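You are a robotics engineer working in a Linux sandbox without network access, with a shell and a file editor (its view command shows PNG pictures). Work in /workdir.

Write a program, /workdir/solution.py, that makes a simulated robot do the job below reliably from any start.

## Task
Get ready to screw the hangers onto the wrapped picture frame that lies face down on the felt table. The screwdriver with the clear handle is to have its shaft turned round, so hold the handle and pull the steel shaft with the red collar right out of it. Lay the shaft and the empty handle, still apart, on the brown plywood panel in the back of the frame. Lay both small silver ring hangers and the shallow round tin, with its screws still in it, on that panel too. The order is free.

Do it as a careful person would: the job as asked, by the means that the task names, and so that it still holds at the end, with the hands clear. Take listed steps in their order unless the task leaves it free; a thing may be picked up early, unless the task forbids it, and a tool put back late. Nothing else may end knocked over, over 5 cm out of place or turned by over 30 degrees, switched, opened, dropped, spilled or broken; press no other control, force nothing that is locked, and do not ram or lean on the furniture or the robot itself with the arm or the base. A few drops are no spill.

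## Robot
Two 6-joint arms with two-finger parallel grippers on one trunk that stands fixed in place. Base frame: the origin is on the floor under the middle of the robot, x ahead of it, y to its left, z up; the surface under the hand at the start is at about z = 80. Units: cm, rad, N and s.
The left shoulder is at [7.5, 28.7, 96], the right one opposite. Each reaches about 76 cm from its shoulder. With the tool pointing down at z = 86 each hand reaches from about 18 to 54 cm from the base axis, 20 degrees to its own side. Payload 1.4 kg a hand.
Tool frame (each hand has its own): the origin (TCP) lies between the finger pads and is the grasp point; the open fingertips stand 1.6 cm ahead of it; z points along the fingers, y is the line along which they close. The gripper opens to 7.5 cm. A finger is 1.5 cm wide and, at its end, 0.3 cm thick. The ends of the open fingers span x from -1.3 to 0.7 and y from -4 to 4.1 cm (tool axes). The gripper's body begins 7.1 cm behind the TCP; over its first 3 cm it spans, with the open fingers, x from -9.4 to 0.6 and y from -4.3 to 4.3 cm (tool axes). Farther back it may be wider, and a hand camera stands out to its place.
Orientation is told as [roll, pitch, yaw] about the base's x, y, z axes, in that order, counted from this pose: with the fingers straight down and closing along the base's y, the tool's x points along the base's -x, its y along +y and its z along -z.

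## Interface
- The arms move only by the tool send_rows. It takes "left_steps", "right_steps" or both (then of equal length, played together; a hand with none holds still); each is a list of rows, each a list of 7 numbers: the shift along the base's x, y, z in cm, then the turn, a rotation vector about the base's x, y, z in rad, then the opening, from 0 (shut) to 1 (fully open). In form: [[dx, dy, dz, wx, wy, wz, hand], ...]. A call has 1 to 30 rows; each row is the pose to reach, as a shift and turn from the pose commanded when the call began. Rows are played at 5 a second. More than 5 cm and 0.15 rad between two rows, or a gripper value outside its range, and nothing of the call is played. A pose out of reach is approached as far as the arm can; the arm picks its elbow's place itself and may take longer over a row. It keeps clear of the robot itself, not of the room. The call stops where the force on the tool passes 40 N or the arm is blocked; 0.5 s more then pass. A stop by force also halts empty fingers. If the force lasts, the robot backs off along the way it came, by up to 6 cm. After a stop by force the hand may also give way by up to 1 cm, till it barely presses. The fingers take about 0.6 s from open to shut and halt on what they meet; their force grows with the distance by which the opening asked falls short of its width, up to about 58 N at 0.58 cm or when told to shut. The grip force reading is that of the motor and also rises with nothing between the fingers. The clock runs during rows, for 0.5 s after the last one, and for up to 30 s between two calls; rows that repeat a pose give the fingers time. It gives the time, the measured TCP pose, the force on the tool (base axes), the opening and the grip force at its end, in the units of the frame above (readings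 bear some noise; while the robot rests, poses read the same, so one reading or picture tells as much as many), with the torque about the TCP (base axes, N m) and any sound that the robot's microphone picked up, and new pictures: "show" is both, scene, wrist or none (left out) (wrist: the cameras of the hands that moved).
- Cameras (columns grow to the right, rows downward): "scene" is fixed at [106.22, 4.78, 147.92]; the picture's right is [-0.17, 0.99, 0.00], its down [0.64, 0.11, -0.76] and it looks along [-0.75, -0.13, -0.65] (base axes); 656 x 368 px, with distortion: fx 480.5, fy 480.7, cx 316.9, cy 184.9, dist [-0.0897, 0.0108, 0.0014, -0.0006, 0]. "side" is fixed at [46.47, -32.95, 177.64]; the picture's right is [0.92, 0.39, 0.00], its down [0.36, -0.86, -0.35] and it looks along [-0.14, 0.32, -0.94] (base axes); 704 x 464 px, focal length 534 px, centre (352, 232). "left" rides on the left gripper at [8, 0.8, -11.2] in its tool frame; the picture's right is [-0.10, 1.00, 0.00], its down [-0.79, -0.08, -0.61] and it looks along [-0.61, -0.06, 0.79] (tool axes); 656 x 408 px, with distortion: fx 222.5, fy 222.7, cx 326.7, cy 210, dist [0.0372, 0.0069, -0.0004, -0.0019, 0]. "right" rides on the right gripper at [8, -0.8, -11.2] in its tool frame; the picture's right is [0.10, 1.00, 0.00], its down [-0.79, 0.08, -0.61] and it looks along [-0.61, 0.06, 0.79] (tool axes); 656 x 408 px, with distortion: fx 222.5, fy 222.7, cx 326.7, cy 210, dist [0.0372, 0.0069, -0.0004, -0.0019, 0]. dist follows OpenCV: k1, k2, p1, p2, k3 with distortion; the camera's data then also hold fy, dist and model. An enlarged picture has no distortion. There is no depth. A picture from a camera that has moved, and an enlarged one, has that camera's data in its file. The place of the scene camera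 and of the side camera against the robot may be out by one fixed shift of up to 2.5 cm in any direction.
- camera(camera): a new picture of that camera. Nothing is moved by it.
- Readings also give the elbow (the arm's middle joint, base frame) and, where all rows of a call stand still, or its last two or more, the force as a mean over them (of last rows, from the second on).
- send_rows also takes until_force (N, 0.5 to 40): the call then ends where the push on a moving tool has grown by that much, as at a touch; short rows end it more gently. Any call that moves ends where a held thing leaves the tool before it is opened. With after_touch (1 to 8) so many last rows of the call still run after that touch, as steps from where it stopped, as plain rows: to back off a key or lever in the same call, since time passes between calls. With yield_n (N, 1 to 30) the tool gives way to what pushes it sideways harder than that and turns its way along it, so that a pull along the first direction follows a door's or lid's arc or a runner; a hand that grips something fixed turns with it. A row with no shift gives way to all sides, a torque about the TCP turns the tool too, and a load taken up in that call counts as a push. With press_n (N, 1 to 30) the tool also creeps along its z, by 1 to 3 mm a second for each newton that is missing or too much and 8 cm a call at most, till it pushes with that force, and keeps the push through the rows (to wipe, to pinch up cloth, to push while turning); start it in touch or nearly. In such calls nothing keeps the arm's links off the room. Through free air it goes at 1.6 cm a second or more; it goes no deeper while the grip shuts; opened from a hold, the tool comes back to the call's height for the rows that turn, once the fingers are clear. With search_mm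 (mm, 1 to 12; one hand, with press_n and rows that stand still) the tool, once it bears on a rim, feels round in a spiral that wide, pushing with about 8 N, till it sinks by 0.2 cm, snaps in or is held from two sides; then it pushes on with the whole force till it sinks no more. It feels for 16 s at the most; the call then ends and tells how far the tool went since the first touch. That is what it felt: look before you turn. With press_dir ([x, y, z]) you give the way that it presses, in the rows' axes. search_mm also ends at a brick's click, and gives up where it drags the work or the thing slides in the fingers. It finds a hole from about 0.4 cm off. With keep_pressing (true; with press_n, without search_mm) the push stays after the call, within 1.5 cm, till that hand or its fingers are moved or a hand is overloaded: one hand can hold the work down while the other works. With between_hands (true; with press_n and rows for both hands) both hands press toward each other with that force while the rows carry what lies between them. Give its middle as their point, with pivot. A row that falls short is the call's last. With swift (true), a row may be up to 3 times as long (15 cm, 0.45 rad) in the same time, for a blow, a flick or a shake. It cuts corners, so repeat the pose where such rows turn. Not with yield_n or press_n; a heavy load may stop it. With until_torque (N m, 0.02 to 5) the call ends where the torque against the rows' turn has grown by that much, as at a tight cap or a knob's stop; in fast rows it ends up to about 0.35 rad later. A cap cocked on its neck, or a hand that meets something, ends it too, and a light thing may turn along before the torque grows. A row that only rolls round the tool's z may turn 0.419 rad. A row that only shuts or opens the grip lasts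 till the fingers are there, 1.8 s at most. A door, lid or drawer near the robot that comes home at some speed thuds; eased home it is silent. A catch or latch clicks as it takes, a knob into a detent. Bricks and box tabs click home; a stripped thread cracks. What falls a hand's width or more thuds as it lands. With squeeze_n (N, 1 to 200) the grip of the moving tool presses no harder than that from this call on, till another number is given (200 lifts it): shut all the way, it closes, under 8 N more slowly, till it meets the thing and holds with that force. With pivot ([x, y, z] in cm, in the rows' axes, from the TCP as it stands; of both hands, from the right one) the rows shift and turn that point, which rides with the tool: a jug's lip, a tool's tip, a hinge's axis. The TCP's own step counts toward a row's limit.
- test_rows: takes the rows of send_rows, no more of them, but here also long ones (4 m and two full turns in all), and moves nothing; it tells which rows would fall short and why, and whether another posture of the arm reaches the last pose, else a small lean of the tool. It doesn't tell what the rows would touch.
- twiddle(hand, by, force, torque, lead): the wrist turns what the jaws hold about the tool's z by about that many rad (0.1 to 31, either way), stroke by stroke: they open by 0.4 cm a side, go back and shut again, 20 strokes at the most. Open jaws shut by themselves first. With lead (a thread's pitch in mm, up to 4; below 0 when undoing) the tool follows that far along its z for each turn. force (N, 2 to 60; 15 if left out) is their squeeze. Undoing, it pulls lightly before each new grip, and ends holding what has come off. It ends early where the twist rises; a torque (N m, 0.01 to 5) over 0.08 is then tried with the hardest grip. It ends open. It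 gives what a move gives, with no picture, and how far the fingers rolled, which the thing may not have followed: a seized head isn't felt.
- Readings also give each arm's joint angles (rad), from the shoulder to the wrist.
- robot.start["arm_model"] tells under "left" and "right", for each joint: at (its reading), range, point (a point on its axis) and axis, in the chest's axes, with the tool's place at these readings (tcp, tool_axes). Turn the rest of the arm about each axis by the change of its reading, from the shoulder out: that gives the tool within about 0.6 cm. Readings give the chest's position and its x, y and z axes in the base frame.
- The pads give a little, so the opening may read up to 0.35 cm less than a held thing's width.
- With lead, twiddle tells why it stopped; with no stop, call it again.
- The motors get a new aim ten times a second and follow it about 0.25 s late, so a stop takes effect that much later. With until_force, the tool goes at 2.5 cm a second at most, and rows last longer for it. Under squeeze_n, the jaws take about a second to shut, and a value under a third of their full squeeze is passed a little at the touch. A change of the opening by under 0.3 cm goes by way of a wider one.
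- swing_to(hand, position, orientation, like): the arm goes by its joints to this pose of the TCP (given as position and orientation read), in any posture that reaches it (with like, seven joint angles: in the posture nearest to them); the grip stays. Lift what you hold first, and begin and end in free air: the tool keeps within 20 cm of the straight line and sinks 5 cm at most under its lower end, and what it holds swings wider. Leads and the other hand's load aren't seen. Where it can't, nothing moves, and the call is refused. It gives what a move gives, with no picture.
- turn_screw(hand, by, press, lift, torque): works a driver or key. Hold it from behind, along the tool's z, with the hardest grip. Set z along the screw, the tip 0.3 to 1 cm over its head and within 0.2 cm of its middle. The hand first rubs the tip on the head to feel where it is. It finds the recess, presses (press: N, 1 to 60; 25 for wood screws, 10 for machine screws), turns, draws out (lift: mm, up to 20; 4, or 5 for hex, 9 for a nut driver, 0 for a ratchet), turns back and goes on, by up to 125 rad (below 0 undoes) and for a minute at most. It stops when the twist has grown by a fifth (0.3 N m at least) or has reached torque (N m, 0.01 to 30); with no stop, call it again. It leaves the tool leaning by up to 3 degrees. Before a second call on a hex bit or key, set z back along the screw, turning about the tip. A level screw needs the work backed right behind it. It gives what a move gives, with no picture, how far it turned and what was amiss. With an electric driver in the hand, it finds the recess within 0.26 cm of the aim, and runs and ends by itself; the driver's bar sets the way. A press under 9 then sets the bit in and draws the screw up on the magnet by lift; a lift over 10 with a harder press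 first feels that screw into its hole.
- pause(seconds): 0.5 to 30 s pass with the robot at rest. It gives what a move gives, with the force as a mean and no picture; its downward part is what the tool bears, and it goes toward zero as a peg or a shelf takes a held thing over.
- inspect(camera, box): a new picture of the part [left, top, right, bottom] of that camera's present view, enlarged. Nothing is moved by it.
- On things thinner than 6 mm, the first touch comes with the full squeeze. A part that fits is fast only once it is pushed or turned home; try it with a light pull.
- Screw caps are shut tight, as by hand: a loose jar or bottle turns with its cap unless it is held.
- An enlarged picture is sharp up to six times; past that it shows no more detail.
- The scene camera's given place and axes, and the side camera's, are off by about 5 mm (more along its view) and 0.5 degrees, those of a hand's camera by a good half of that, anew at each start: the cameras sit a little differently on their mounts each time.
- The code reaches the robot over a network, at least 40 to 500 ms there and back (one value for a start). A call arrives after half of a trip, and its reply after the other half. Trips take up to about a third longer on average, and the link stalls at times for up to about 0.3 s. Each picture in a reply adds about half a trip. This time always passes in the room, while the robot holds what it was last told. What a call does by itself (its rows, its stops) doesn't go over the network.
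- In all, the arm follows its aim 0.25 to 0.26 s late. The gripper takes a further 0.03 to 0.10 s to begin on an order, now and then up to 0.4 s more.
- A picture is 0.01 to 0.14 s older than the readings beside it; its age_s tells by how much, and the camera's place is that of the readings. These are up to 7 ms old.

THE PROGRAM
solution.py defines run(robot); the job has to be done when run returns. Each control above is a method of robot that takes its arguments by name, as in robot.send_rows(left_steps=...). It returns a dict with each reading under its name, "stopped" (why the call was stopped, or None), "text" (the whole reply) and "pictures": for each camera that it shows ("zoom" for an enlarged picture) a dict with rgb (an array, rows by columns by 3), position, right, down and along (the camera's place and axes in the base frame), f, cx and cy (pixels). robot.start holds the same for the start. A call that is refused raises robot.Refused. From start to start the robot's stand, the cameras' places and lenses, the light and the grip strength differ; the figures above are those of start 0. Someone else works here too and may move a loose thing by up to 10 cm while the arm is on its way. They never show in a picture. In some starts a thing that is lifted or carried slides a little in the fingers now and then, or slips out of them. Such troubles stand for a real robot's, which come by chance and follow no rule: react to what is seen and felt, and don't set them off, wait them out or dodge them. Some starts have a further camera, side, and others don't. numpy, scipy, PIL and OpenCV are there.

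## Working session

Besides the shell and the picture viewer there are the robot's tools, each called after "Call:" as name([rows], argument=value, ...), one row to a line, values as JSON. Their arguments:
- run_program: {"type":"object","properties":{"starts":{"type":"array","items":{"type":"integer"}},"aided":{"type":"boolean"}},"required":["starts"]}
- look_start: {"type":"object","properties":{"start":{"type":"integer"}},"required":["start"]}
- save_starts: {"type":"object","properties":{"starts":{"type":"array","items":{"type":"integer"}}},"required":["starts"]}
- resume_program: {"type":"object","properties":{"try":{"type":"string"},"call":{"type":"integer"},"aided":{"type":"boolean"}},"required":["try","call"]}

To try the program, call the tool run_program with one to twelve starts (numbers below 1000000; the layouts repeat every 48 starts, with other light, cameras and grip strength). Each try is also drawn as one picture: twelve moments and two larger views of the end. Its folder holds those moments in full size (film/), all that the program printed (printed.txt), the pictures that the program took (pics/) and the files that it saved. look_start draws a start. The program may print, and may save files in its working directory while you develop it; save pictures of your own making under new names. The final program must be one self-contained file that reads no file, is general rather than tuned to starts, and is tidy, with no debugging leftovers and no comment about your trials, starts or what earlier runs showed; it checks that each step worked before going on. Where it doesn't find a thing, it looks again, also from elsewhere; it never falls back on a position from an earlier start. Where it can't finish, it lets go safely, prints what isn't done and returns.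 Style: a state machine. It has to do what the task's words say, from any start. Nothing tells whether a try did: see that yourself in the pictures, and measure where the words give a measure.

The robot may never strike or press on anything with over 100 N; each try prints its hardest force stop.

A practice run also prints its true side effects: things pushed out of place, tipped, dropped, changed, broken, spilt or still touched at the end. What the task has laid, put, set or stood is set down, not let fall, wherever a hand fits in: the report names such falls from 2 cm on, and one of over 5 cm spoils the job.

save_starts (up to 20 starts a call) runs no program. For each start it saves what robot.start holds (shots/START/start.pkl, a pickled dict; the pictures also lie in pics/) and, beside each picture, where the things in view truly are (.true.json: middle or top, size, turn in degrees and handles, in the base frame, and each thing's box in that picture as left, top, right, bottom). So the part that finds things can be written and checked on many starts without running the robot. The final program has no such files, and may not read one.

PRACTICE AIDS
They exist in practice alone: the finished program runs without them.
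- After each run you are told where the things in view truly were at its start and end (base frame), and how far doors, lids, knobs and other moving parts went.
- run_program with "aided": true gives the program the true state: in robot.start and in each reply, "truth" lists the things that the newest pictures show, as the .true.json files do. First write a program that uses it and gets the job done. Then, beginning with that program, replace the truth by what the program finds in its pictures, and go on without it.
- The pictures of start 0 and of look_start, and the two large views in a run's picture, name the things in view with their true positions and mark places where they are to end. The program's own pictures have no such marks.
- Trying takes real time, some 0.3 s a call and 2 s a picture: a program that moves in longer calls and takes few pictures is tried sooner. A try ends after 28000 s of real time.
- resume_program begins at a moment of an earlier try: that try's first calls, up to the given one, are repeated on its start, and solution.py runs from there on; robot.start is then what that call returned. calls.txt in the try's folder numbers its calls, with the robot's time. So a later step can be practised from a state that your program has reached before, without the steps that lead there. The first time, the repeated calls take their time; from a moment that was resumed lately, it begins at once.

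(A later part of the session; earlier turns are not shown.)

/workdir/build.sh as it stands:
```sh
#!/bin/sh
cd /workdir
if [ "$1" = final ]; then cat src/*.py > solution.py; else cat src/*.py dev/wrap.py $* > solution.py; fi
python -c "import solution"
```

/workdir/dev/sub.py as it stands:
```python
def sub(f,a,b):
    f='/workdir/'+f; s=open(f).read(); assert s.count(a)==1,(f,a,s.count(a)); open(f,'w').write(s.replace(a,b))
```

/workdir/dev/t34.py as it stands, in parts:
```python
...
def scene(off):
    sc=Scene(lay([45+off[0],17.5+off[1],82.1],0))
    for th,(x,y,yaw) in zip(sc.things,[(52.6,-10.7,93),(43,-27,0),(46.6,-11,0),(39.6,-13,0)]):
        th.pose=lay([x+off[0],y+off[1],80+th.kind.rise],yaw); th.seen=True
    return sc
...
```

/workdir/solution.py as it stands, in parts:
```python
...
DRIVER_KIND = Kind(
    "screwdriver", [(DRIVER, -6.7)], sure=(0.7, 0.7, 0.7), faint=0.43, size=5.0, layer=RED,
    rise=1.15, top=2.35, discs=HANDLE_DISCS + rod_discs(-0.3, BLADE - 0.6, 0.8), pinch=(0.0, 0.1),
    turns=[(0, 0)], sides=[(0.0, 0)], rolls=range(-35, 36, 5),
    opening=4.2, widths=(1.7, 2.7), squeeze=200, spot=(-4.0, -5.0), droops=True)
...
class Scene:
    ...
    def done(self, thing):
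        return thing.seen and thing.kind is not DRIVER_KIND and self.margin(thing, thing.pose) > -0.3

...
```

View /workdir/view/a.png

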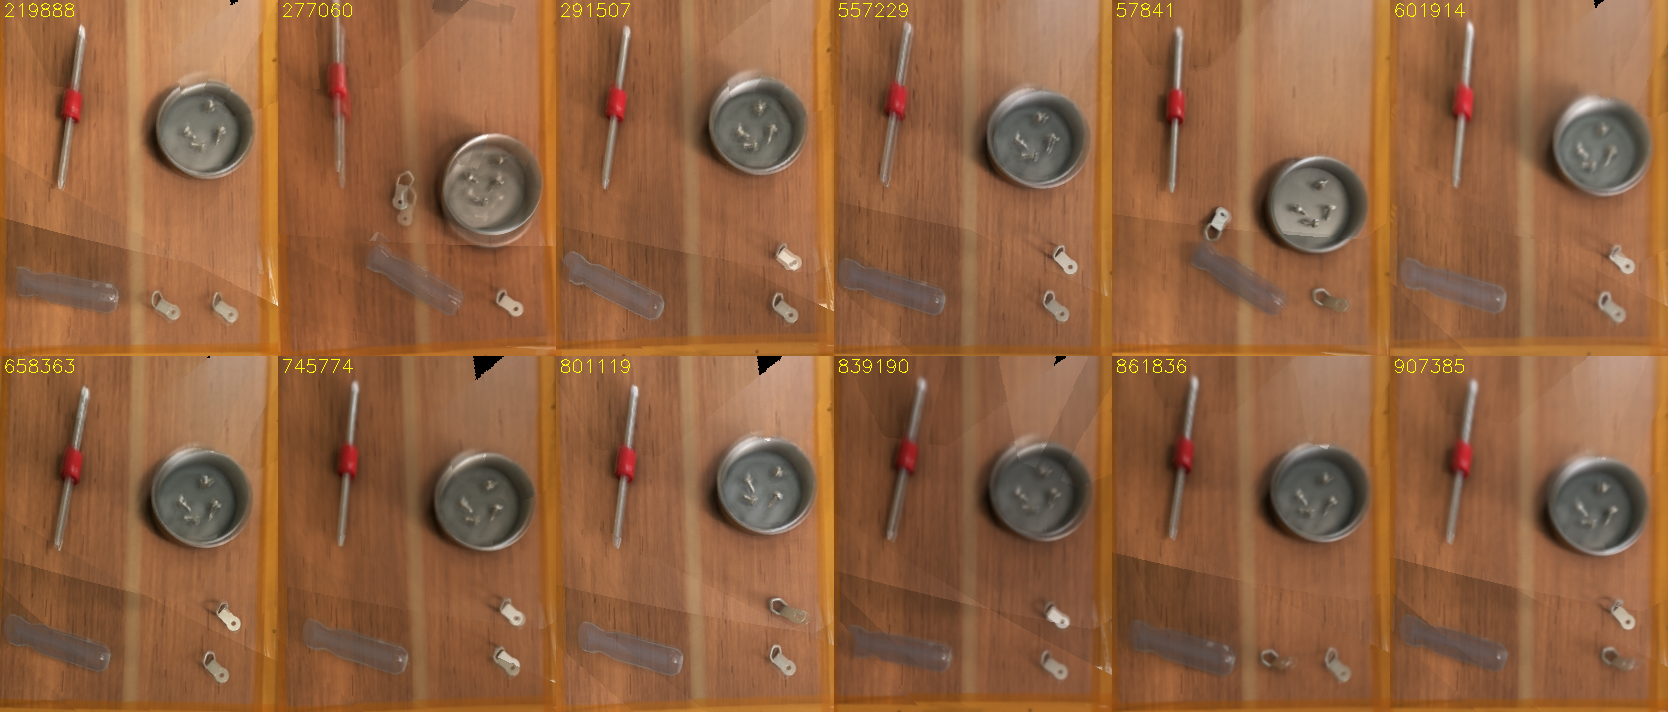

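```bash
cd /workdir && ./build.sh final && md5sum solution.py && grep -c "dev only\|_pk" solution.py; tail -32 solution.py; head -20 solution.py
```

```text
ce73f353368e455d85b4570697e3a911  solution.py
0
        """A last look at the panel and at every thing on it; one that is not there is taken up again."""
        scene = self.scene
        laid = list(filter(scene.done, scene.things))
        looks = [self.overlook(thing.middle(), 9.0) for thing in laid]
        scene.follow_panel(sum(looks, []))
        for thing, views in zip(laid, looks):
            if scene.track(thing, views, thing.kind.faint + 0.2) and thing.kind is TIN_KIND:
                self.spilt = not shows_screws(views[0], thing.pose[0])
        return None if all(map(scene.done, laid)) else self.choose

    def finish(self):
        """Lays down whatever is still held, takes the hands away and tells how things stand."""
        for arm in self.arms:
            if arm.load:
                self.arm, self.thing = arm, arm.load.thing
                self.put_aside()
                self.set_down()
            self.rest(arm)
        if self.scene is None:
            print("Not done: the frame was not found, and nothing was moved.")
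            return
        undone = [thing.kind.name for thing in self.scene.things if not self.scene.done(thing)]
        if undone:
            print("Not done: not seen lying on the panel:", ", ".join(undone))
        if self.spilt:
            print("Not done: no screws are seen in the tin.")
        if not undone and not self.spilt:
            print("Done.")


def run(robot):
    Job(robot).run()
from dataclasses import dataclass
from functools import partial
from itertools import islice, product

import cv2
import numpy as np
from scipy.optimize import least_squares
from scipy.spatial import cKDTree
from scipy.spatial.transform import Rotation

HANDS = ("left", "right")
UP = np.array([0.0, 0.0, 1.0])
DOWN = np.diag([-1.0, 1.0, -1.0])
TABLE = 80.0    # the felt's height in the map; the calibration ties the arms to it
TIP = np.array([0.7, 0.0, 1.6])    # between the fingertips' corners on the camera's side, tool frame
TIP_THICKNESS = 0.4


# ---------------------------------------------------------------- geometry
```

```bash
cd /workdir && cat > /tmp/e.py <<'E'
exec(open('/workdir/dev/sub.py').read())
sub('src/a_geom.py','''from dataclasses import dataclass
''','''"""Pulls the screwdriver's shaft out and lays shaft, handle, hangers and tin on the frame's plywood panel.

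The hand cameras map the felt's specks to correct the arms' readings, and find the things by their outlines.
The states of Job run as follows; a step that fails its check leads back to choose:

    survey > find_panel > find_things > choose > ... > review > finish
    for each thing:       choose > (seek) > plan > approach > grasp > lift > carry > set_down > choose
    for the screwdriver:  lift > present > eye_collar > pinch_steel > pull > part > choose
"""
from dataclasses import dataclass
''')
sub('src/f_job.py','''        undone = [thing.kind.name for thing in self.scene.things if not self.scene.done(thing)]
        if undone:
            print("Not done: not seen lying on the panel:", ", ".join(undone))
        if self.spilt:
            print("Not done: no screws are seen in the tin.")
        if not undone and not self.spilt:
            print("Done.")''','''        faults = ["the shaft is not out of the handle" if thing.kind is DRIVER_KIND
                  else f"the {thing.kind.name} is not seen on the panel"
                  for thing in self.scene.things if not self.scene.done(thing)]
        if self.spilt:
            faults.append("no screws are seen in the tin")
        print("Not done: " + "; ".join(faults) + "." if faults else "Done.")''')
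E
python /tmp/e.py && ./build.sh final && md5sum solution.py && awk 'length>120' solution.py | wc -l && cp solution.py final_candidate.py
```

```text
48af0ba8357eb5c0684db0027087d3bc  solution.py
0
```

Call:
run_program(starts=[876535,9801,482170,789228,130333,766143,118528,451746,784676,270722,500021,333323])

```text
start 876535: the program ran to its end; ended at 276 s after 133 calls; force stops 0; side effects: none; picture: runs/028_start876535/film.png
truly, at the start (base frame, cm): screwdriver middle [57.9, -11.4, 81.2], turned 3.0 degrees; frame back top [50.0, 22.5, 82.1], turned -90.0 degrees; picture hanger middle [51.9, -6.0, 80.7], turned 0.0 degrees; picture hanger middle [44.9, -8.0, 80.7], turned 0.0 degrees; screw tin middle [48.0, -22.0, 80.7], turned -90.0 degrees; wrapped picture frame middle [50.0, 22.5, 81.3], turned -90.0 degrees; cardboard strip middle [54.9, -41.5, 80.1], turned -90.0 degrees; wood screw middle [46.8, -22.6, 80.6], turned 25.0 degrees; hanging cord middle [52.2, -61.7, 80.2]; screwdriver shaft middle [57.8, -6.0, 81.1], turned 3.0 degrees; stapler base middle [61.7, -41.5, 80.2], turned to 0.1 degrees (shut 170.0, open 0.0)
truly, at the end (base frame, cm): screwdriver middle [39.2, 22.4, 83.3], turned -30.0 degrees; frame back top [50.0, 22.5, 82.1], turned -90.0 degrees; picture hanger middle [37.3, 14.7, 83.0], turned 53.0 degrees; picture hanger middle [41.2, 13.7, 82.8], turned 31.0 degrees; screw tin middle [47.9, 16.1, 82.8], turned -65.0 degrees; wood screw middle [46.5, 17.1, 82.8], turned -21.0 degrees; wood screw middle [47.9, 17.5, 82.8], turned 134.0 degrees; wood screw middle [47.2, 15.3, 82.8], turned 40.0 degrees; wrapped picture frame middle [50.0, 22.5, 81.3], turned -90.0 degrees; wood screw middle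 [49.7, 15.1, 82.8], turned -163.0 degrees; cardboard strip middle [54.9, -41.5, 80.1], turned -90.0 degrees; screwdriver shaft middle [55.1, 28.5, 82.9], turned -93.0 degrees; stapler base middle [61.7, -41.5, 80.2], turned to 0.1 degrees (shut 170.0, open 0.0); hanging cord middle [52.2, -61.7, 80.2]
truly, parts that move: stapler base turns from 170 (shut) to 0 (open) degrees: 0.1 at the start, 0.1 to 0.1 on the way, 0.1 at the end; stapler handle turns from 0 (shut) to 8 (open) degrees: -0 at the start, -0 to -0 on the way, -0 at the end
Done.

start 9801: the program ran to its end; ended at 256 s after 133 calls; force stops 0; side effects: none; picture: runs/028_start9801/film.png
truly, at the start (base frame, cm): screwdriver middle [52.9, -16.4, 81.2], turned 3.0 degrees; frame back top [45.0, 17.5, 82.1], turned -90.0 degrees; picture hanger middle [46.9, -11.0, 80.7], turned 0.0 degrees; picture hanger middle [39.9, -13.0, 80.7], turned 0.0 degrees; screw tin middle [43.0, -27.0, 80.7], turned -90.0 degrees; wrapped picture frame middle [45.0, 17.5, 81.3], turned -90.0 degrees; cardboard strip middle [49.9, -46.5, 80.1], turned -90.0 degrees; wood screw middle [41.8, -27.6, 80.6], turned 25.0 degrees; wood screw middle [44.2, -28.8, 80.6], turned -179.0 degrees; hanging cord middle [47.2, -66.7, 80.2]; wood screw middle [43.5, -25.8, 80.6], turned 102.0 degrees; stapler base middle [56.7, -46.5, 80.2], turned to 0.1 degrees (shut 170.0, open 0.0); screwdriver shaft middle [52.8, -11.0, 81.1], turned 3.0 degrees; stapler middle [60.3, -37.6, 80.5], turned 68.0 degrees; stapler handle middle [61.0, -35.9, 82.2], turned to -0.0 degrees (shut 0.0, open 8.0)
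truly, at the end (base frame, cm): screwdriver middle [31.6, 23.8, 83.3], turned -13.0 degrees; frame back top [45.0, 17.5, 82.1], turned -90.0 degrees; picture hanger middle [30.7, 9.2, 82.8], turned 53.0 degrees; picture hanger middle [31.0, 14.6, 82.8], turned 59.0 degrees; screw tin middle [46.9, 11.7, 82.8], turned -44.0 degrees; wrapped picture frame middle [45.0, 17.5, 81.3], turned -90.0 degrees; screwdriver shaft middle [49.5, 23.7, 82.9], turned -99.0 degrees; wood screw middle [45.4, 12.3, 82.8], turned -4.0 degrees; cardboard strip middle [49.9, -46.5, 80.1], turned -90.0 degrees; wood screw middle [46.6, 10.4, 82.8], turned 66.0 degrees; stapler base middle [56.7, -46.5, 80.2], turned to 0.1 degrees (shut 170.0, open 0.0); stapler handle middle [61.0, -35.9, 82.2], turned to -0.0 degrees (shut 0.0, open 8.0); stapler middle [60.3, -37.6, 80.5], turned 68.0 degrees; hanging cord middle [47.2, -66.7, 80.2]
truly, parts that move: stapler base turns from 170 (shut) to 0 (open) degrees: 0.1 at the start, 0.1 to 0.1 on the way, 0.1 at the end; stapler handle turns from 0 (shut) to 8 (open) degrees: -0 at the start, -0 to -0 on the way, -0 at the end
Done.

start 482170: the program ran to its end; ended at 276 s after 132 calls; force stops 0; side effects: none; picture: runs/028_start482170/film.png
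truly, at the start (base frame, cm): screwdriver middle [57.9, -11.4, 81.2], turned 3.0 degrees; frame back top [50.0, 22.5, 82.1], turned -90.0 degrees; picture hanger middle [51.9, -6.0, 80.7], turned 0.0 degrees; picture hanger middle [44.9, -8.0, 80.7], turned 0.0 degrees; screw tin middle [48.0, -22.0, 80.7], turned -90.0 degrees; wrapped picture frame middle [50.0, 22.5, 81.3], turned -90.0 degrees; cardboard strip middle [54.9, -41.5, 80.1], turned -90.0 degrees; wood screw middle [46.8, -22.6, 80.6], turned 25.0 degrees; hanging cord middle [52.2, -61.7, 80.2]; wood screw middle [49.2, -23.8, 80.6], turned -179.0 degrees; screwdriver shaft middle [57.8, -6.0, 81.1], turned 3.0 degrees; stapler base middle [61.7, -41.5, 80.2], turned to 0.1 degrees (shut 170.0, open 0.0)
truly, at the end (base frame, cm): screwdriver middle [39.0, 22.7, 83.3], turned -31.0 degrees; frame back top [50.0, 22.5, 82.1], turned -90.0 degrees; picture hanger middle [36.5, 14.4, 82.8], turned 55.0 degrees; picture hanger middle [40.4, 13.6, 82.8], turned 49.0 degrees; screw tin middle [47.7, 16.1, 82.8], turned -61.0 degrees; wood screw middle [46.4, 17.2, 82.8], turned -21.0 degrees; wood screw middle [47.5, 17.5, 82.8], turned 132.0 degrees; wood screw middle [46.9, 15.1, 82.8], turned 55.0 degrees; wrapped picture frame middle [50.0, 22.5, 81.3], turned -90.0 degrees; wood screw middle [49.5, 15.2, 82.8], turned -149.0 degrees; cardboard strip middle [54.9, -41.5, 80.1], turned -90.0 degrees; screwdriver shaft middle [55.1, 28.6, 82.9], turned -93.0 degrees; stapler base middle [61.7, -41.5, 80.2], turned to 0.1 degrees (shut 170.0, open 0.0); hanging cord middle [52.2, -61.7, 80.2]
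truly, parts that move: stapler base turns from 170 (shut) to 0 (open) degrees: 0.1 at the start, 0.1 to 0.1 on the way, 0.1 at the end; stapler handle turns from 0 (shut) to 8 (open) degrees: -0 at the start, -0 to -0 on the way, -0 at the end
Done.

start 789228: the program ran to its end; ended at 259 s after 132 calls; force stops 0; side effects: none; picture: runs/028_start789228/film.png
truly, at the start (base frame, cm): screwdriver middle [52.9, -16.4, 81.2], turned 3.0 degrees; frame back top [45.0, 17.5, 82.1], turned -90.0 degrees; picture hanger middle [46.9, -11.0, 80.7], turned 0.0 degrees; picture hanger middle [39.9, -13.0, 80.7], turned 0.0 degrees; screw tin middle [43.0, -27.0, 80.7], turned -90.0 degrees; wrapped picture frame middle [45.0, 17.5, 81.3], turned -90.0 degrees; cardboard strip middle [49.9, -46.5, 80.1], turned -90.0 degrees; wood screw middle [41.8, -27.6, 80.6], turned 25.0 degrees; hanging cord middle [47.2, -66.7, 80.2]; stapler base middle [56.7, -46.5, 80.2], turned to 0.1 degrees (shut 170.0, open 0.0); screwdriver shaft middle [52.8, -11.0, 81.1], turned 3.0 degrees; stapler middle [60.3, -37.6, 80.5], turned 68.0 degrees; stapler handle middle [61.0, -35.9, 82.2], turned to -0.0 degrees (shut 0.0, open 8.0)
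truly, at the end (base frame, cm): screwdriver middle [32.5, 22.8, 83.3], turned -11.0 degrees; frame back top [45.0, 17.5, 82.1], turned -90.0 degrees; picture hanger middle [31.6, 9.4, 82.8], turned 55.0 degrees; picture hanger middle [32.1, 15.2, 83.0], turned 58.0 degrees; screw tin middle [47.3, 11.5, 82.8], turned -59.0 degrees; wrapped picture frame middle [45.0, 17.5, 81.3], turned -90.0 degrees; cardboard strip middle [49.9, -46.5, 80.1], turned -90.0 degrees; screwdriver shaft middle [49.3, 23.4, 82.9], turned -100.0 degrees; stapler base middle [56.7, -46.5, 80.2], turned to 0.1 degrees (shut 170.0, open 0.0); stapler handle middle [61.0, -35.9, 82.2], turned to -0.0 degrees (shut 0.0, open 8.0); stapler middle [60.3, -37.6, 80.5], turned 68.0 degrees; hanging cord middle [47.2, -66.7, 80.2]
truly, parts that move: stapler base turns from 170 (shut) to 0 (open) degrees: 0.1 at the start, 0.1 to 0.1 on the way, 0.1 at the end; stapler handle turns from 0 (shut) to 8 (open) degrees: -0 at the start, -0 to -0 on the way, -0 at the end
Done.

start 130333: the program ran to its end; ended at 307 s after 147 calls; force stops 0; side effects: none; picture: runs/028_start130333/film.png
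truly, at the start (base frame, cm): screwdriver middle [57.9, -11.4, 81.2], turned 3.0 degrees; frame back top [50.0, 22.5, 82.1], turned -90.0 degrees; picture hanger middle [51.9, -6.0, 80.7], turned 0.0 degrees; picture hanger middle [44.9, -8.0, 80.7], turned 0.0 degrees; screw tin middle [48.0, -22.0, 80.7], turned -90.0 degrees; wrapped picture frame middle [50.0, 22.5, 81.3], turned -90.0 degrees; screwdriver shaft middle [57.8, -6.0, 81.1], turned 3.0 degrees; cardboard strip middle [54.9, -41.5, 80.1], turned -90.0 degrees; stapler handle middle [66.0, -30.9, 82.2], turned to -0.0 degrees (shut 0.0, open 8.0)
truly, at the end (base frame, cm): screwdriver middle [38.0, 22.7, 83.3], turned -15.0 degrees; frame back top [50.0, 22.5, 82.1], turned -90.0 degrees; picture hanger middle [37.2, 14.8, 83.0], turned 53.0 degrees; picture hanger middle [40.9, 14.0, 83.0], turned 50.0 degrees; screw tin middle [47.5, 16.3, 82.8], turned -99.0 degrees; wood screw middle [47.3, 19.6, 82.8], turned -22.0 degrees; wood screw middle [47.9, 19.1, 82.8], turned -31.0 degrees; wood screw middle [47.4, 15.8, 82.8], turned -140.0 degrees; wood screw middle [48.5, 16.8, 82.8], turned 164.0 degrees; wrapped picture frame middle [50.0, 22.5, 81.3], turned -90.0 degrees; cardboard strip middle [54.9, -41.5, 80.1], turned -90.0 degrees; screwdriver shaft middle [54.9, 28.6, 82.9], turned -92.0 degrees; hanging cord middle [52.2, -61.7, 80.2]; stapler base middle [61.7, -41.5, 80.2], turned to 0.1 degrees (shut 170.0, open 0.0)
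truly, parts that move: stapler handle turns from 0 (shut) to 8 (open) degrees: -0 at the start, -0 to -0 on the way, -0 at the end; stapler base turns from 170 (shut) to 0 (open) degrees: 0.1 at the start, 0.1 to 0.1 on the way, 0.1 at the end
Done.

start 766143: the program ran to its end; ended at 290 s after 132 calls; force stops 0; side effects: none; picture: runs/028_start766143/film.png
truly, at the start (base frame, cm): screwdriver middle [52.9, -16.4, 81.2], turned 3.0 degrees; frame back top [45.0, 17.5, 82.1], turned -90.0 degrees; picture hanger middle [46.9, -11.0, 80.7], turned 0.0 degrees; picture hanger middle [39.9, -13.0, 80.7], turned 0.0 degrees; screw tin middle [43.0, -27.0, 80.7], turned -90.0 degrees; wrapped picture frame middle [45.0, 17.5, 81.3], turned -90.0 degrees; cardboard strip middle [49.9, -46.5, 80.1], turned -90.0 degrees; wood screw middle [41.8, -27.6, 80.6], turned 25.0 degrees; wood screw middle [44.2, -28.8, 80.6], turned -179.0 degrees; wood screw middle [42.4, -25.5, 80.6], turned -50.0 degrees; wood screw middle [43.5, -25.8, 80.6], turned 102.0 degrees; hanging cord middle [47.2, -66.7, 80.2]; stapler base middle [56.7, -46.5, 80.2], turned to 0.1 degrees (shut 170.0, open 0.0); screwdriver shaft middle [52.8, -11.0, 81.1], turned 3.0 degrees; stapler middle [60.3, -37.6, 80.5], turned 68.0 degrees; stapler handle middle [61.0, -35.9, 82.2], turned to -0.0 degrees (shut 0.0, open 8.0)
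truly, at the end (base frame, cm): screwdriver middle [32.7, 23.8, 83.3], turned -10.0 degrees; frame back top [45.0, 17.5, 82.1], turned -90.0 degrees; picture hanger middle [31.8, 9.5, 82.8], turned 55.0 degrees; picture hanger middle [31.6, 14.5, 82.8], turned 59.0 degrees; screw tin middle [47.8, 11.7, 82.8], turned -48.0 degrees; wrapped picture frame middle [45.0, 17.5, 81.3], turned -90.0 degrees; screwdriver shaft middle [49.9, 22.9, 82.9], turned -100.0 degrees; cardboard strip middle [49.9, -46.5, 80.1], turned -90.0 degrees; stapler base middle [56.7, -46.5, 80.2], turned to 0.1 degrees (shut 170.0, open 0.0); stapler handle middle [61.0, -35.9, 82.2], turned to -0.0 degrees (shut 0.0, open 8.0); stapler middle [60.3, -37.6, 80.5], turned 68.0 degrees; hanging cord middle [47.2, -66.7, 80.2]
truly, parts that move: stapler base turns from 170 (shut) to 0 (open) degrees: 0.1 at the start, 0.1 to 0.1 on the way, 0.1 at the end; stapler handle turns from 0 (shut) to 8 (open) degrees: -0 at the start, -0 to -0 on the way, -0 at the end
Done.

start 118528: the program ran to its end; ended at 278 s after 146 calls; force stops 0; side effects: none; picture: runs/028_start118528/film.png
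truly, at the start (base frame, cm): screwdriver middle [57.9, -11.4, 81.2], turned 3.0 degrees; frame back top [50.0, 22.5, 82.1], turned -90.0 degrees; picture hanger middle [51.9, -6.0, 80.7], turned 0.0 degrees; picture hanger middle [44.9, -8.0, 80.7], turned 0.0 degrees; screw tin middle [48.0, -22.0, 80.7], turned -90.0 degrees; wrapped picture frame middle [50.0, 22.5, 81.3], turned -90.0 degrees; cardboard strip middle [54.9, -41.5, 80.1], turned -90.0 degrees; wood screw middle [46.8, -22.6, 80.6], turned 25.0 degrees; hanging cord middle [52.2, -61.7, 80.2]; screwdriver shaft middle [57.8, -6.0, 81.1], turned 3.0 degrees; stapler base middle [61.7, -41.5, 80.2], turned to 0.1 degrees (shut 170.0, open 0.0)
truly, at the end (base frame, cm): screwdriver middle [39.0, 23.4, 83.3], turned -30.0 degrees; frame back top [50.0, 22.5, 82.1], turned -90.0 degrees; picture hanger middle [37.1, 14.6, 82.8], turned 55.0 degrees; picture hanger middle [41.3, 13.7, 82.8], turned 46.0 degrees; screw tin middle [49.2, 16.2, 82.8], turned -67.0 degrees; wood screw middle [47.9, 17.4, 82.8], turned -23.0 degrees; wood screw middle [48.6, 17.9, 82.8], turned 18.0 degrees; wrapped picture frame middle [50.0, 22.5, 81.3], turned -90.0 degrees; cardboard strip middle [54.9, -41.5, 80.1], turned -90.0 degrees; screwdriver shaft middle [55.2, 28.3, 82.9], turned -93.0 degrees; stapler base middle [61.7, -41.5, 80.2], turned to 0.1 degrees (shut 170.0, open 0.0); hanging cord middle [52.2, -61.7, 80.2]
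truly, parts that move: stapler base turns from 170 (shut) to 0 (open) degrees: 0.1 at the start, 0.1 to 0.1 on the way, 0.1 at the end; stapler handle turns from 0 (shut) to 8 (open) degrees: -0 at the start, -0 to -0 on the way, -0 at the end
Done.

start 451746: the program ran to its end; ended at 302 s after 133 calls; force stops 0; side effects: none; picture: runs/028_start451746/film.png
truly, at the start (base frame, cm): screwdriver middle [57.9, -11.4, 81.2], turned 3.0 degrees; frame back top [50.0, 22.5, 82.1], turned -90.0 degrees; picture hanger middle [51.9, -6.0, 80.7], turned 0.0 degrees; picture hanger middle [44.9, -8.0, 80.7], turned 0.0 degrees; screw tin middle [48.0, -22.0, 80.7], turned -90.0 degrees; wrapped picture frame middle [50.0, 22.5, 81.3], turned -90.0 degrees; screwdriver shaft middle [57.8, -6.0, 81.1], turned 3.0 degrees; cardboard strip middle [54.9, -41.5, 80.1], turned -90.0 degrees; stapler handle middle [66.0, -30.9, 82.2], turned to -0.0 degrees (shut 0.0, open 8.0); stapler middle [65.3, -32.6, 80.5], turned 68.0 degrees
truly, at the end (base frame, cm): screwdriver middle [38.5, 24.2, 83.3], turned -29.0 degrees; frame back top [50.0, 22.5, 82.1], turned -90.0 degrees; picture hanger middle [36.2, 14.3, 82.8], turned 56.0 degrees; picture hanger middle [40.6, 14.4, 82.8], turned 51.0 degrees; screw tin middle [48.2, 16.1, 82.8], turned -67.0 degrees; wood screw middle [46.8, 17.2, 82.8], turned -23.0 degrees; wood screw middle [47.9, 17.4, 82.8], turned 129.0 degrees; wrapped picture frame middle [50.0, 22.5, 81.3], turned -90.0 degrees; cardboard strip middle [54.9, -41.5, 80.1], turned -90.0 degrees; screwdriver shaft middle [54.5, 28.6, 82.9], turned -93.0 degrees; stapler base middle [61.7, -41.5, 80.2], turned to 0.1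 degrees (shut 170.0, open 0.0); hanging cord middle [52.2, -61.7, 80.2]
truly, parts that move: stapler handle turns from 0 (shut) to 8 (open) degrees: -0 at the start, -0 to -0 on the way, -0 at the end; stapler base turns from 170 (shut) to 0 (open) degrees: 0.1 at the start, 0.1 to 0.1 on the way, 0.1 at the end
Done.

start 784676: the program ran to its end; ended at 285 s after 131 calls; force stops 0; side effects: none; picture: runs/028_start784676/film.png
truly, at the start (base frame, cm): screwdriver middle [57.9, -11.4, 81.2], turned 3.0 degrees; frame back top [50.0, 22.5, 82.1], turned -90.0 degrees; picture hanger middle [51.9, -6.0, 80.7], turned 0.0 degrees; picture hanger middle [44.9, -8.0, 80.7], turned 0.0 degrees; screw tin middle [48.0, -22.0, 80.7], turned -90.0 degrees; wrapped picture frame middle [50.0, 22.5, 81.3], turned -90.0 degrees; cardboard strip middle [54.9, -41.5, 80.1], turned -90.0 degrees; hanging cord middle [52.2, -61.7, 80.2]; stapler base middle [61.7, -41.5, 80.2], turned to 0.1 degrees (shut 170.0, open 0.0); screwdriver shaft middle [57.8, -6.0, 81.1], turned 3.0 degrees
truly, at the end (base frame, cm): screwdriver middle [39.1, 22.7, 83.3], turned -31.0 degrees; frame back top [50.0, 22.5, 82.1], turned -90.0 degrees; picture hanger middle [36.9, 14.6, 82.8], turned 53.0 degrees; picture hanger middle [45.7, 23.3, 82.8], turned -13.0 degrees; screw tin middle [46.5, 16.0, 82.8], turned -69.0 degrees; wood screw middle [45.2, 17.2, 82.8], turned -27.0 degrees; wood screw middle [46.2, 17.4, 82.8], turned 125.0 degrees; wood screw middle [45.5, 15.0, 82.8], turned 49.0 degrees; wood screw middle [48.2, 14.9, 82.8], turned -156.0 degrees; wrapped picture frame middle [50.0, 22.5, 81.3], turned -90.0 degrees; screwdriver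 shaft middle [54.5, 28.7, 82.9], turned -93.0 degrees; cardboard strip middle [54.9, -41.5, 80.1], turned -90.0 degrees; hanging cord middle [52.2, -61.7, 80.2]; stapler base middle [61.7, -41.5, 80.2], turned to 0.1 degrees (shut 170.0, open 0.0)
truly, parts that move: stapler base turns from 170 (shut) to 0 (open) degrees: 0.1 at the start, 0.1 to 0.1 on the way, 0.1 at the end; stapler handle turns from 0 (shut) to 8 (open) degrees: -0 at the start, -0 to -0 on the way, -0 at the end
Done.

start 270722: the program ran to its end; ended at 284 s after 131 calls; force stops 0; side effects: none; picture: runs/028_start270722/film.png
truly, at the start (base frame, cm): screwdriver middle [57.9, -16.4, 81.2], turned 3.0 degrees; frame back top [50.0, 17.5, 82.1], turned -90.0 degrees; picture hanger middle [51.9, -11.0, 80.7], turned 0.0 degrees; picture hanger middle [44.9, -13.0, 80.7], turned 0.0 degrees; screw tin middle [48.0, -27.0, 80.7], turned -90.0 degrees; wrapped picture frame middle [50.0, 17.5, 81.3], turned -90.0 degrees; cardboard strip middle [54.9, -46.5, 80.1], turned -90.0 degrees; hanging cord middle [52.2, -66.7, 80.2]; stapler base middle [61.7, -46.5, 80.2], turned to 0.1 degrees (shut 170.0, open 0.0); screwdriver shaft middle [57.8, -11.0, 81.1], turned 3.0 degrees
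truly, at the end (base frame, cm): screwdriver middle [37.7, 23.0, 83.3], turned -15.0 degrees; frame back top [50.0, 17.5, 82.1], turned -90.0 degrees; picture hanger middle [36.7, 9.6, 82.8], turned 50.0 degrees; picture hanger middle [41.6, 9.2, 83.0], turned 44.0 degrees; screw tin middle [50.9, 11.3, 82.8], turned -70.0 degrees; wrapped picture frame middle [50.0, 17.5, 81.3], turned -90.0 degrees; wood screw middle [49.7, 12.6, 82.8], turned -29.0 degrees; screwdriver shaft middle [54.8, 24.0, 82.9], turned -97.0 degrees; cardboard strip middle [54.9, -46.5, 80.1], turned -90.0 degrees; wood screw middle [50.8, 12.8, 82.8], turned 123.0 degrees; wood screw middle [50.0, 10.5, 82.8], turned 47.0 degrees; wood screw middle [52.6, 10.2, 82.8], turned -157.0 degrees; stapler base middle [61.7, -46.5, 80.2], turned to 0.1 degrees (shut 170.0, open 0.0)
truly, parts that move: stapler base turns from 170 (shut) to 0 (open) degrees: 0.1 at the start, 0.1 to 0.1 on the way, 0.1 at the end; stapler handle turns from 0 (shut) to 8 (open) degrees: -0 at the start, -0 to -0 on the way, -0 at the end
Done.

start 500021: the program ran to its end; ended at 276 s after 132 calls; force stops 0; side effects: none; picture: runs/028_start500021/film.png
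truly, at the start (base frame, cm): screwdriver middle [57.9, -16.4, 81.2], turned 3.0 degrees; frame back top [50.0, 17.5, 82.1], turned -90.0 degrees; picture hanger middle [51.9, -11.0, 80.7], turned 0.0 degrees; picture hanger middle [44.9, -13.0, 80.7], turned 0.0 degrees; screw tin middle [48.0, -27.0, 80.7], turned -90.0 degrees; wrapped picture frame middle [50.0, 17.5, 81.3], turned -90.0 degrees; wood screw middle [46.8, -27.6, 80.6], turned 25.0 degrees; cardboard strip middle [54.9, -46.5, 80.1], turned -90.0 degrees; hanging cord middle [52.2, -66.7, 80.2]; stapler base middle [61.7, -46.5, 80.2], turned to 0.1 degrees (shut 170.0, open 0.0); screwdriver shaft middle [57.8, -11.0, 81.1], turned 3.0 degrees
truly, at the end (base frame, cm): screwdriver middle [38.1, 23.3, 83.3], turned -15.0 degrees; frame back top [50.0, 17.5, 82.1], turned -90.0 degrees; picture hanger middle [36.5, 9.4, 82.8], turned 49.0 degrees; picture hanger middle [41.6, 9.0, 83.0], turned 45.0 degrees; screw tin middle [52.4, 11.3, 82.8], turned -66.0 degrees; wrapped picture frame middle [50.0, 17.5, 81.3], turned -90.0 degrees; screwdriver shaft middle [53.6, 24.1, 82.9], turned -97.0 degrees; cardboard strip middle [54.9, -46.5, 80.1], turned -90.0 degrees; wood screw middle [51.3, 12.3, 82.8], turned -26.0 degrees; wood screw middle [52.4, 12.4, 82.8], turned 124.0 degrees; wood screw middle [51.6, 10.2, 82.8], turned 50.0 degrees; wood screw middle [54.4, 9.8, 82.8], turned -156.0 degrees; stapler base middle [61.7, -46.5, 80.2], turned to 0.1 degrees (shut 170.0, open 0.0)
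truly, parts that move: stapler base turns from 170 (shut) to 0 (open) degrees: 0.1 at the start, 0.1 to 0.1 on the way, 0.1 at the end; stapler handle turns from 0 (shut) to 8 (open) degrees: -0 at the start, -0 to -0 on the way, -0 at the end
Done.

start 333323: the program ran to its end; ended at 326 s after 131 calls; force stops 0; side effects: none; picture: runs/028_start333323/film.png
truly, at the start (base frame, cm): screwdriver middle [57.9, -16.4, 81.2], turned 3.0 degrees; frame back top [50.0, 17.5, 82.1], turned -90.0 degrees; picture hanger middle [51.9, -11.0, 80.7], turned 0.0 degrees; picture hanger middle [44.9, -13.0, 80.7], turned 0.0 degrees; screw tin middle [48.0, -27.0, 80.7], turned -90.0 degrees; wrapped picture frame middle [50.0, 17.5, 81.3], turned -90.0 degrees; cardboard strip middle [54.9, -46.5, 80.1], turned -90.0 degrees; hanging cord middle [52.2, -66.7, 80.2]; stapler base middle [61.7, -46.5, 80.2], turned to 0.1 degrees (shut 170.0, open 0.0); screwdriver shaft middle [57.8, -11.0, 81.1], turned 3.0 degrees
truly, at the end (base frame, cm): screwdriver middle [37.4, 23.2, 83.3], turned -15.0 degrees; frame back top [50.0, 17.5, 82.1], turned -90.0 degrees; picture hanger middle [36.0, 9.6, 82.8], turned 49.0 degrees; picture hanger middle [40.5, 8.9, 82.8], turned 44.0 degrees; screw tin middle [52.1, 11.5, 82.8], turned -71.0 degrees; wrapped picture frame middle [50.0, 17.5, 81.3], turned -90.0 degrees; screwdriver shaft middle [54.3, 23.7, 82.9], turned -96.0 degrees; cardboard strip middle [54.9, -46.5, 80.1], turned -90.0 degrees; wood screw middle [50.8, 12.8, 82.8], turned -28.0 degrees; wood screw middle [51.9, 12.9, 82.8], turned 124.0 degrees; wood screw middle [51.0, 10.6, 82.8], turned 46.0 degrees; wood screw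 middle [53.7, 10.4, 82.8], turned -158.0 degrees
truly, parts that move: stapler base turns from 170 (shut) to 0 (open) degrees: 0.1 at the start, 0.1 to 0.1 on the way, 0.1 at the end; stapler handle turns from 0 (shut) to 8 (open) degrees: -0 at the start, -0 to -0 on the way, -0 at the end
Done.
```

```bash
cd /workdir && ls runs/028_start130333; ls runs/028_start130333/pics | tail -12; head -3 runs/028_start130333/calls.txt | cut -c1-250; grep -il "left the tool\|thud" runs/028_*/calls.txt; for r in 130333 118528; do echo == $r; sed -n '70,112p' runs/028_start$r/calls.txt | cut -c1-130 | grep -v camera | head -34; done
```

```text
calls.txt
film
film.png
pics
printed.txt
solution.py
163_right.json
163_right.png
167_left.json
167_left.png
169_left.json
169_left.png
171_left.json
171_left.png
174_left.json
174_left.png
176_left.json
176_left.png
1 2.5 s send_rows
2 4.9 s send_rows
3 5.1 s camera
== 130333
71 156.8 s send_rows
73 159.2 s send_rows
74 161.0 s send_rows
76 162.9 s send_rows
77 164.8 s send_rows
78 166.4 s send_rows
80 171.1 s send_rows
81 172.9 s send_rows
82 175.0 s send_rows
83 176.8 s send_rows
84 180.0 s send_rows
86 184.3 s send_rows
88 186.8 s send_rows
89 188.4 s send_rows
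91 190.3 s send_rows
92 191.4 s send_rows
93 193.3 s send_rows
94 194.8 s send_rows
96 200.2 s send_rows
98 205.1 s send_rows
100 207.3 s send_rows
102 209.2 s send_rows
103 210.6 s send_rows
104 213.3 s send_rows
105 215.0 s send_rows
106 216.8 s send_rows
108 220.9 s send_rows
110 223.4 s send_rows
111 225.1 s send_rows
== 118528
70 137.7 s send_rows
71 139.3 s send_rows
73 146.3 s send_rows
75 148.5 s send_rows
76 150.1 s send_rows
78 151.6 s send_rows
79 152.6 s send_rows
80 155.0 s send_rows
81 156.5 s send_rows
82 158.1 s send_rows
83 159.7 s send_rows
84 162.5 s send_rows
86 166.8 s send_rows
88 168.7 s send_rows
89 170.3 s send_rows
91 171.8 s send_rows
92 172.9 s send_rows
93 174.7 s send_rows
94 176.1 s send_rows
96 180.9 s send_rows
98 185.4 s send_rows
100 188.6 s send_rows
102 190.7 s send_rows
103 192.3 s send_rows
104 193.7 s send_rows
105 195.3 s send_rows
107 199.2 s send_rows
109 201.3 s send_rows
110 202.9 s send_rows
112 206.2 s send_rows
```

```bash
cd /workdir && cat > dev/t52.py <<'E'
import glob,cv2,numpy as np,os,sys
def pics(d): return sorted(glob.glob(d+'/pics/*_left.png')+glob.glob(d+'/pics/*_right.png'))
def tag(im,t): im=im.copy(); cv2.putText(im,t,(3,13),0,.45,(0,255,255)); return im
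ims=[]
for d in sorted(glob.glob('runs/028_*')):
    im=cv2.imread(pics(d)[-3]); ims.append(tag(cv2.resize(im[90:230,260:400],(200,200),interpolation=cv2.INTER_CUBIC),d.split('start')[1]))
rows=[np.hstack(ims[k:k+6]) for k in (0,6)]
for s in ('130333','118528'):
    P=pics('runs/028_start'+s); calls=[int(l.split()[0]) for l in open('runs/028_start%s/calls.txt'%s) if 'camera' in l or 'inspect' in l]
    allp=sorted(p for p in glob.glob('runs/028_start%s/pics/*.png'%s) if not os.path.basename(p).startswith('000'))
    sel=[(c,p) for c,p in zip(calls,allp) if 71<=c<=108][:12]
    t=[tag(cv2.resize(cv2.imread(p)[60:300,170:530],(200,133),interpolation=cv2.INTER_AREA),'%s #%d'%(s,c)) for c,p in sel]
    t+=[t[0]*0]*(12-len(t)); rows+=[np.hstack(t[:6]),np.hstack(t[6:])]
cv2.imwrite('view/a.png',np.vstack(rows))
E
python dev/t52.py
```

```text
(no output)
```

View /workdir/view/a.png

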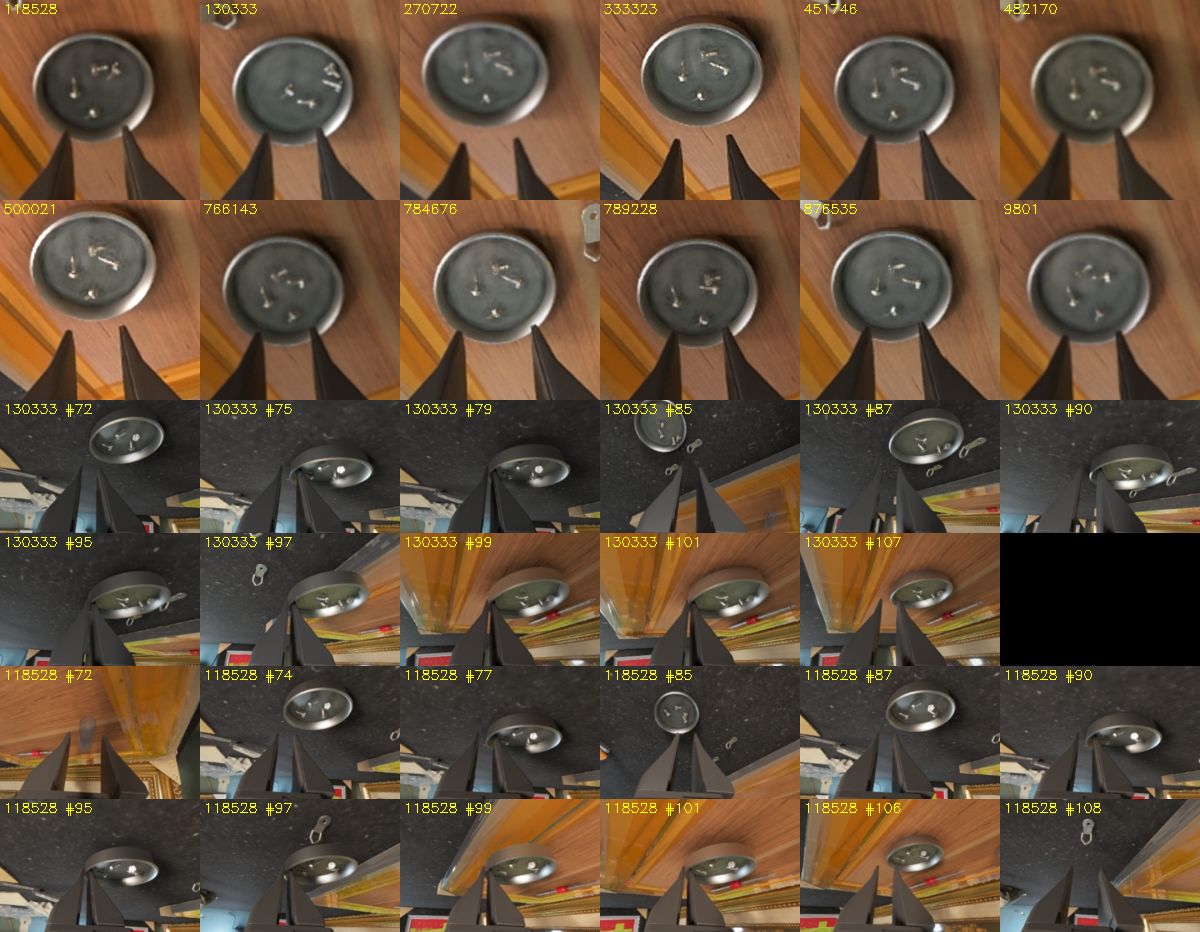

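```bash
cd /workdir && cmp solution.py final_candidate.py && cat > solution.py <<'E'
def run(robot):
    s = robot.start
    print(s.get("stopped"), s["right_position"], s["right_grip_width"], s["right_grasp_force"], s["text"][:160])
    robot.camera(camera="right")
E
```

```text
(no output)
```

Call:
resume_program(try="028_start118528", call=81)

```text
start 118528: the program ran to its end; ended at 157 s after 1 calls; force stops 0; side effects: none; picture: runs/029_start118528/film.png
truly, at the start (base frame, cm): screwdriver middle [57.9, -11.4, 81.2], turned 3.0 degrees; frame back top [50.0, 22.5, 82.1], turned -90.0 degrees; picture hanger middle [51.9, -6.0, 80.7], turned 0.0 degrees; picture hanger middle [44.9, -8.0, 80.7], turned 0.0 degrees; screw tin middle [48.0, -22.0, 80.7], turned -90.0 degrees; wrapped picture frame middle [50.0, 22.5, 81.3], turned -90.0 degrees; cardboard strip middle [54.9, -41.5, 80.1], turned -90.0 degrees; wood screw middle [46.8, -22.6, 80.6], turned 25.0 degrees; hanging cord middle [52.2, -61.7, 80.2]; screwdriver shaft middle [57.8, -6.0, 81.1], turned 3.0 degrees; stapler base middle [61.7, -41.5, 80.2], turned to 0.1 degrees (shut 170.0, open 0.0)
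truly, at the end (base frame, cm): screwdriver middle [39.0, 23.4, 83.3], turned -30.0 degrees; frame back top [50.0, 22.5, 82.1], turned -90.0 degrees; picture hanger middle [51.9, -6.0, 80.7], turned 0.0 degrees; picture hanger middle [44.9, -8.0, 80.7], turned 0.0 degrees; screw tin middle [47.5, -22.2, 80.7], turned -90.0 degrees; wood screw middle [48.7, -23.8, 80.6], turned -179.0 degrees; wood screw middle [46.3, -22.6, 80.6], turned 25.0 degrees; wood screw middle [46.9, -20.5, 80.6], turned -52.0 degrees; wood screw middle [47.5, -20.4, 80.6], turned -29.0 degrees; cardboard strip middle [54.9, -41.5, 80.1], turned -90.0 degrees; stapler handle middle [66.0, -30.9, 82.2], turned to -0.0 degrees (shut 0.0, open 8.0); stapler middle [65.3, -32.6, 80.5], turned 68.0 degrees; stapler base middle [61.7, -41.5, 80.2], turned to 0.1 degrees (shut 170.0, open 0.0); cardboard strip middle [72.0, -34.3, 80.1], turned -90.0 degrees; hanging cord middle [52.2, -61.7, 80.2]; wrapped picture frame middle [50.0, 22.5, 81.3], turned -90.0 degrees
truly, parts that move: stapler base turns from 170 (shut) to 0 (open) degrees: 0.1 at the start, 0.1 to 0.1 on the way, 0.1 at the end; stapler handle turns from 0 (shut) to 8 (open) degrees: -0 at the start, -0 to -0 on the way, -0 at the end
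None [47.19, -26.07, 84.25] 0.01 44.6 time: 156.5
left_position: [21.63, 30.31, 103.79]
left_orientation: [-0.014, -0.248, 0.019]
left_ft_force: [0.4, -1.4, 0.6]
left_torque: [0.0, -0.03, 0.06]
left
```

```bash
cd /workdir && cp final_candidate.py solution.py && md5sum solution.py
```

```text
48af0ba8357eb5c0684db0027087d3bc  solution.py
```

```bash
cd /workdir && cmp solution.py runs/028_start333323/solution.py && echo "identical to the file that was tried" && python -c "import solution"
```

```text
identical to the file that was tried
```

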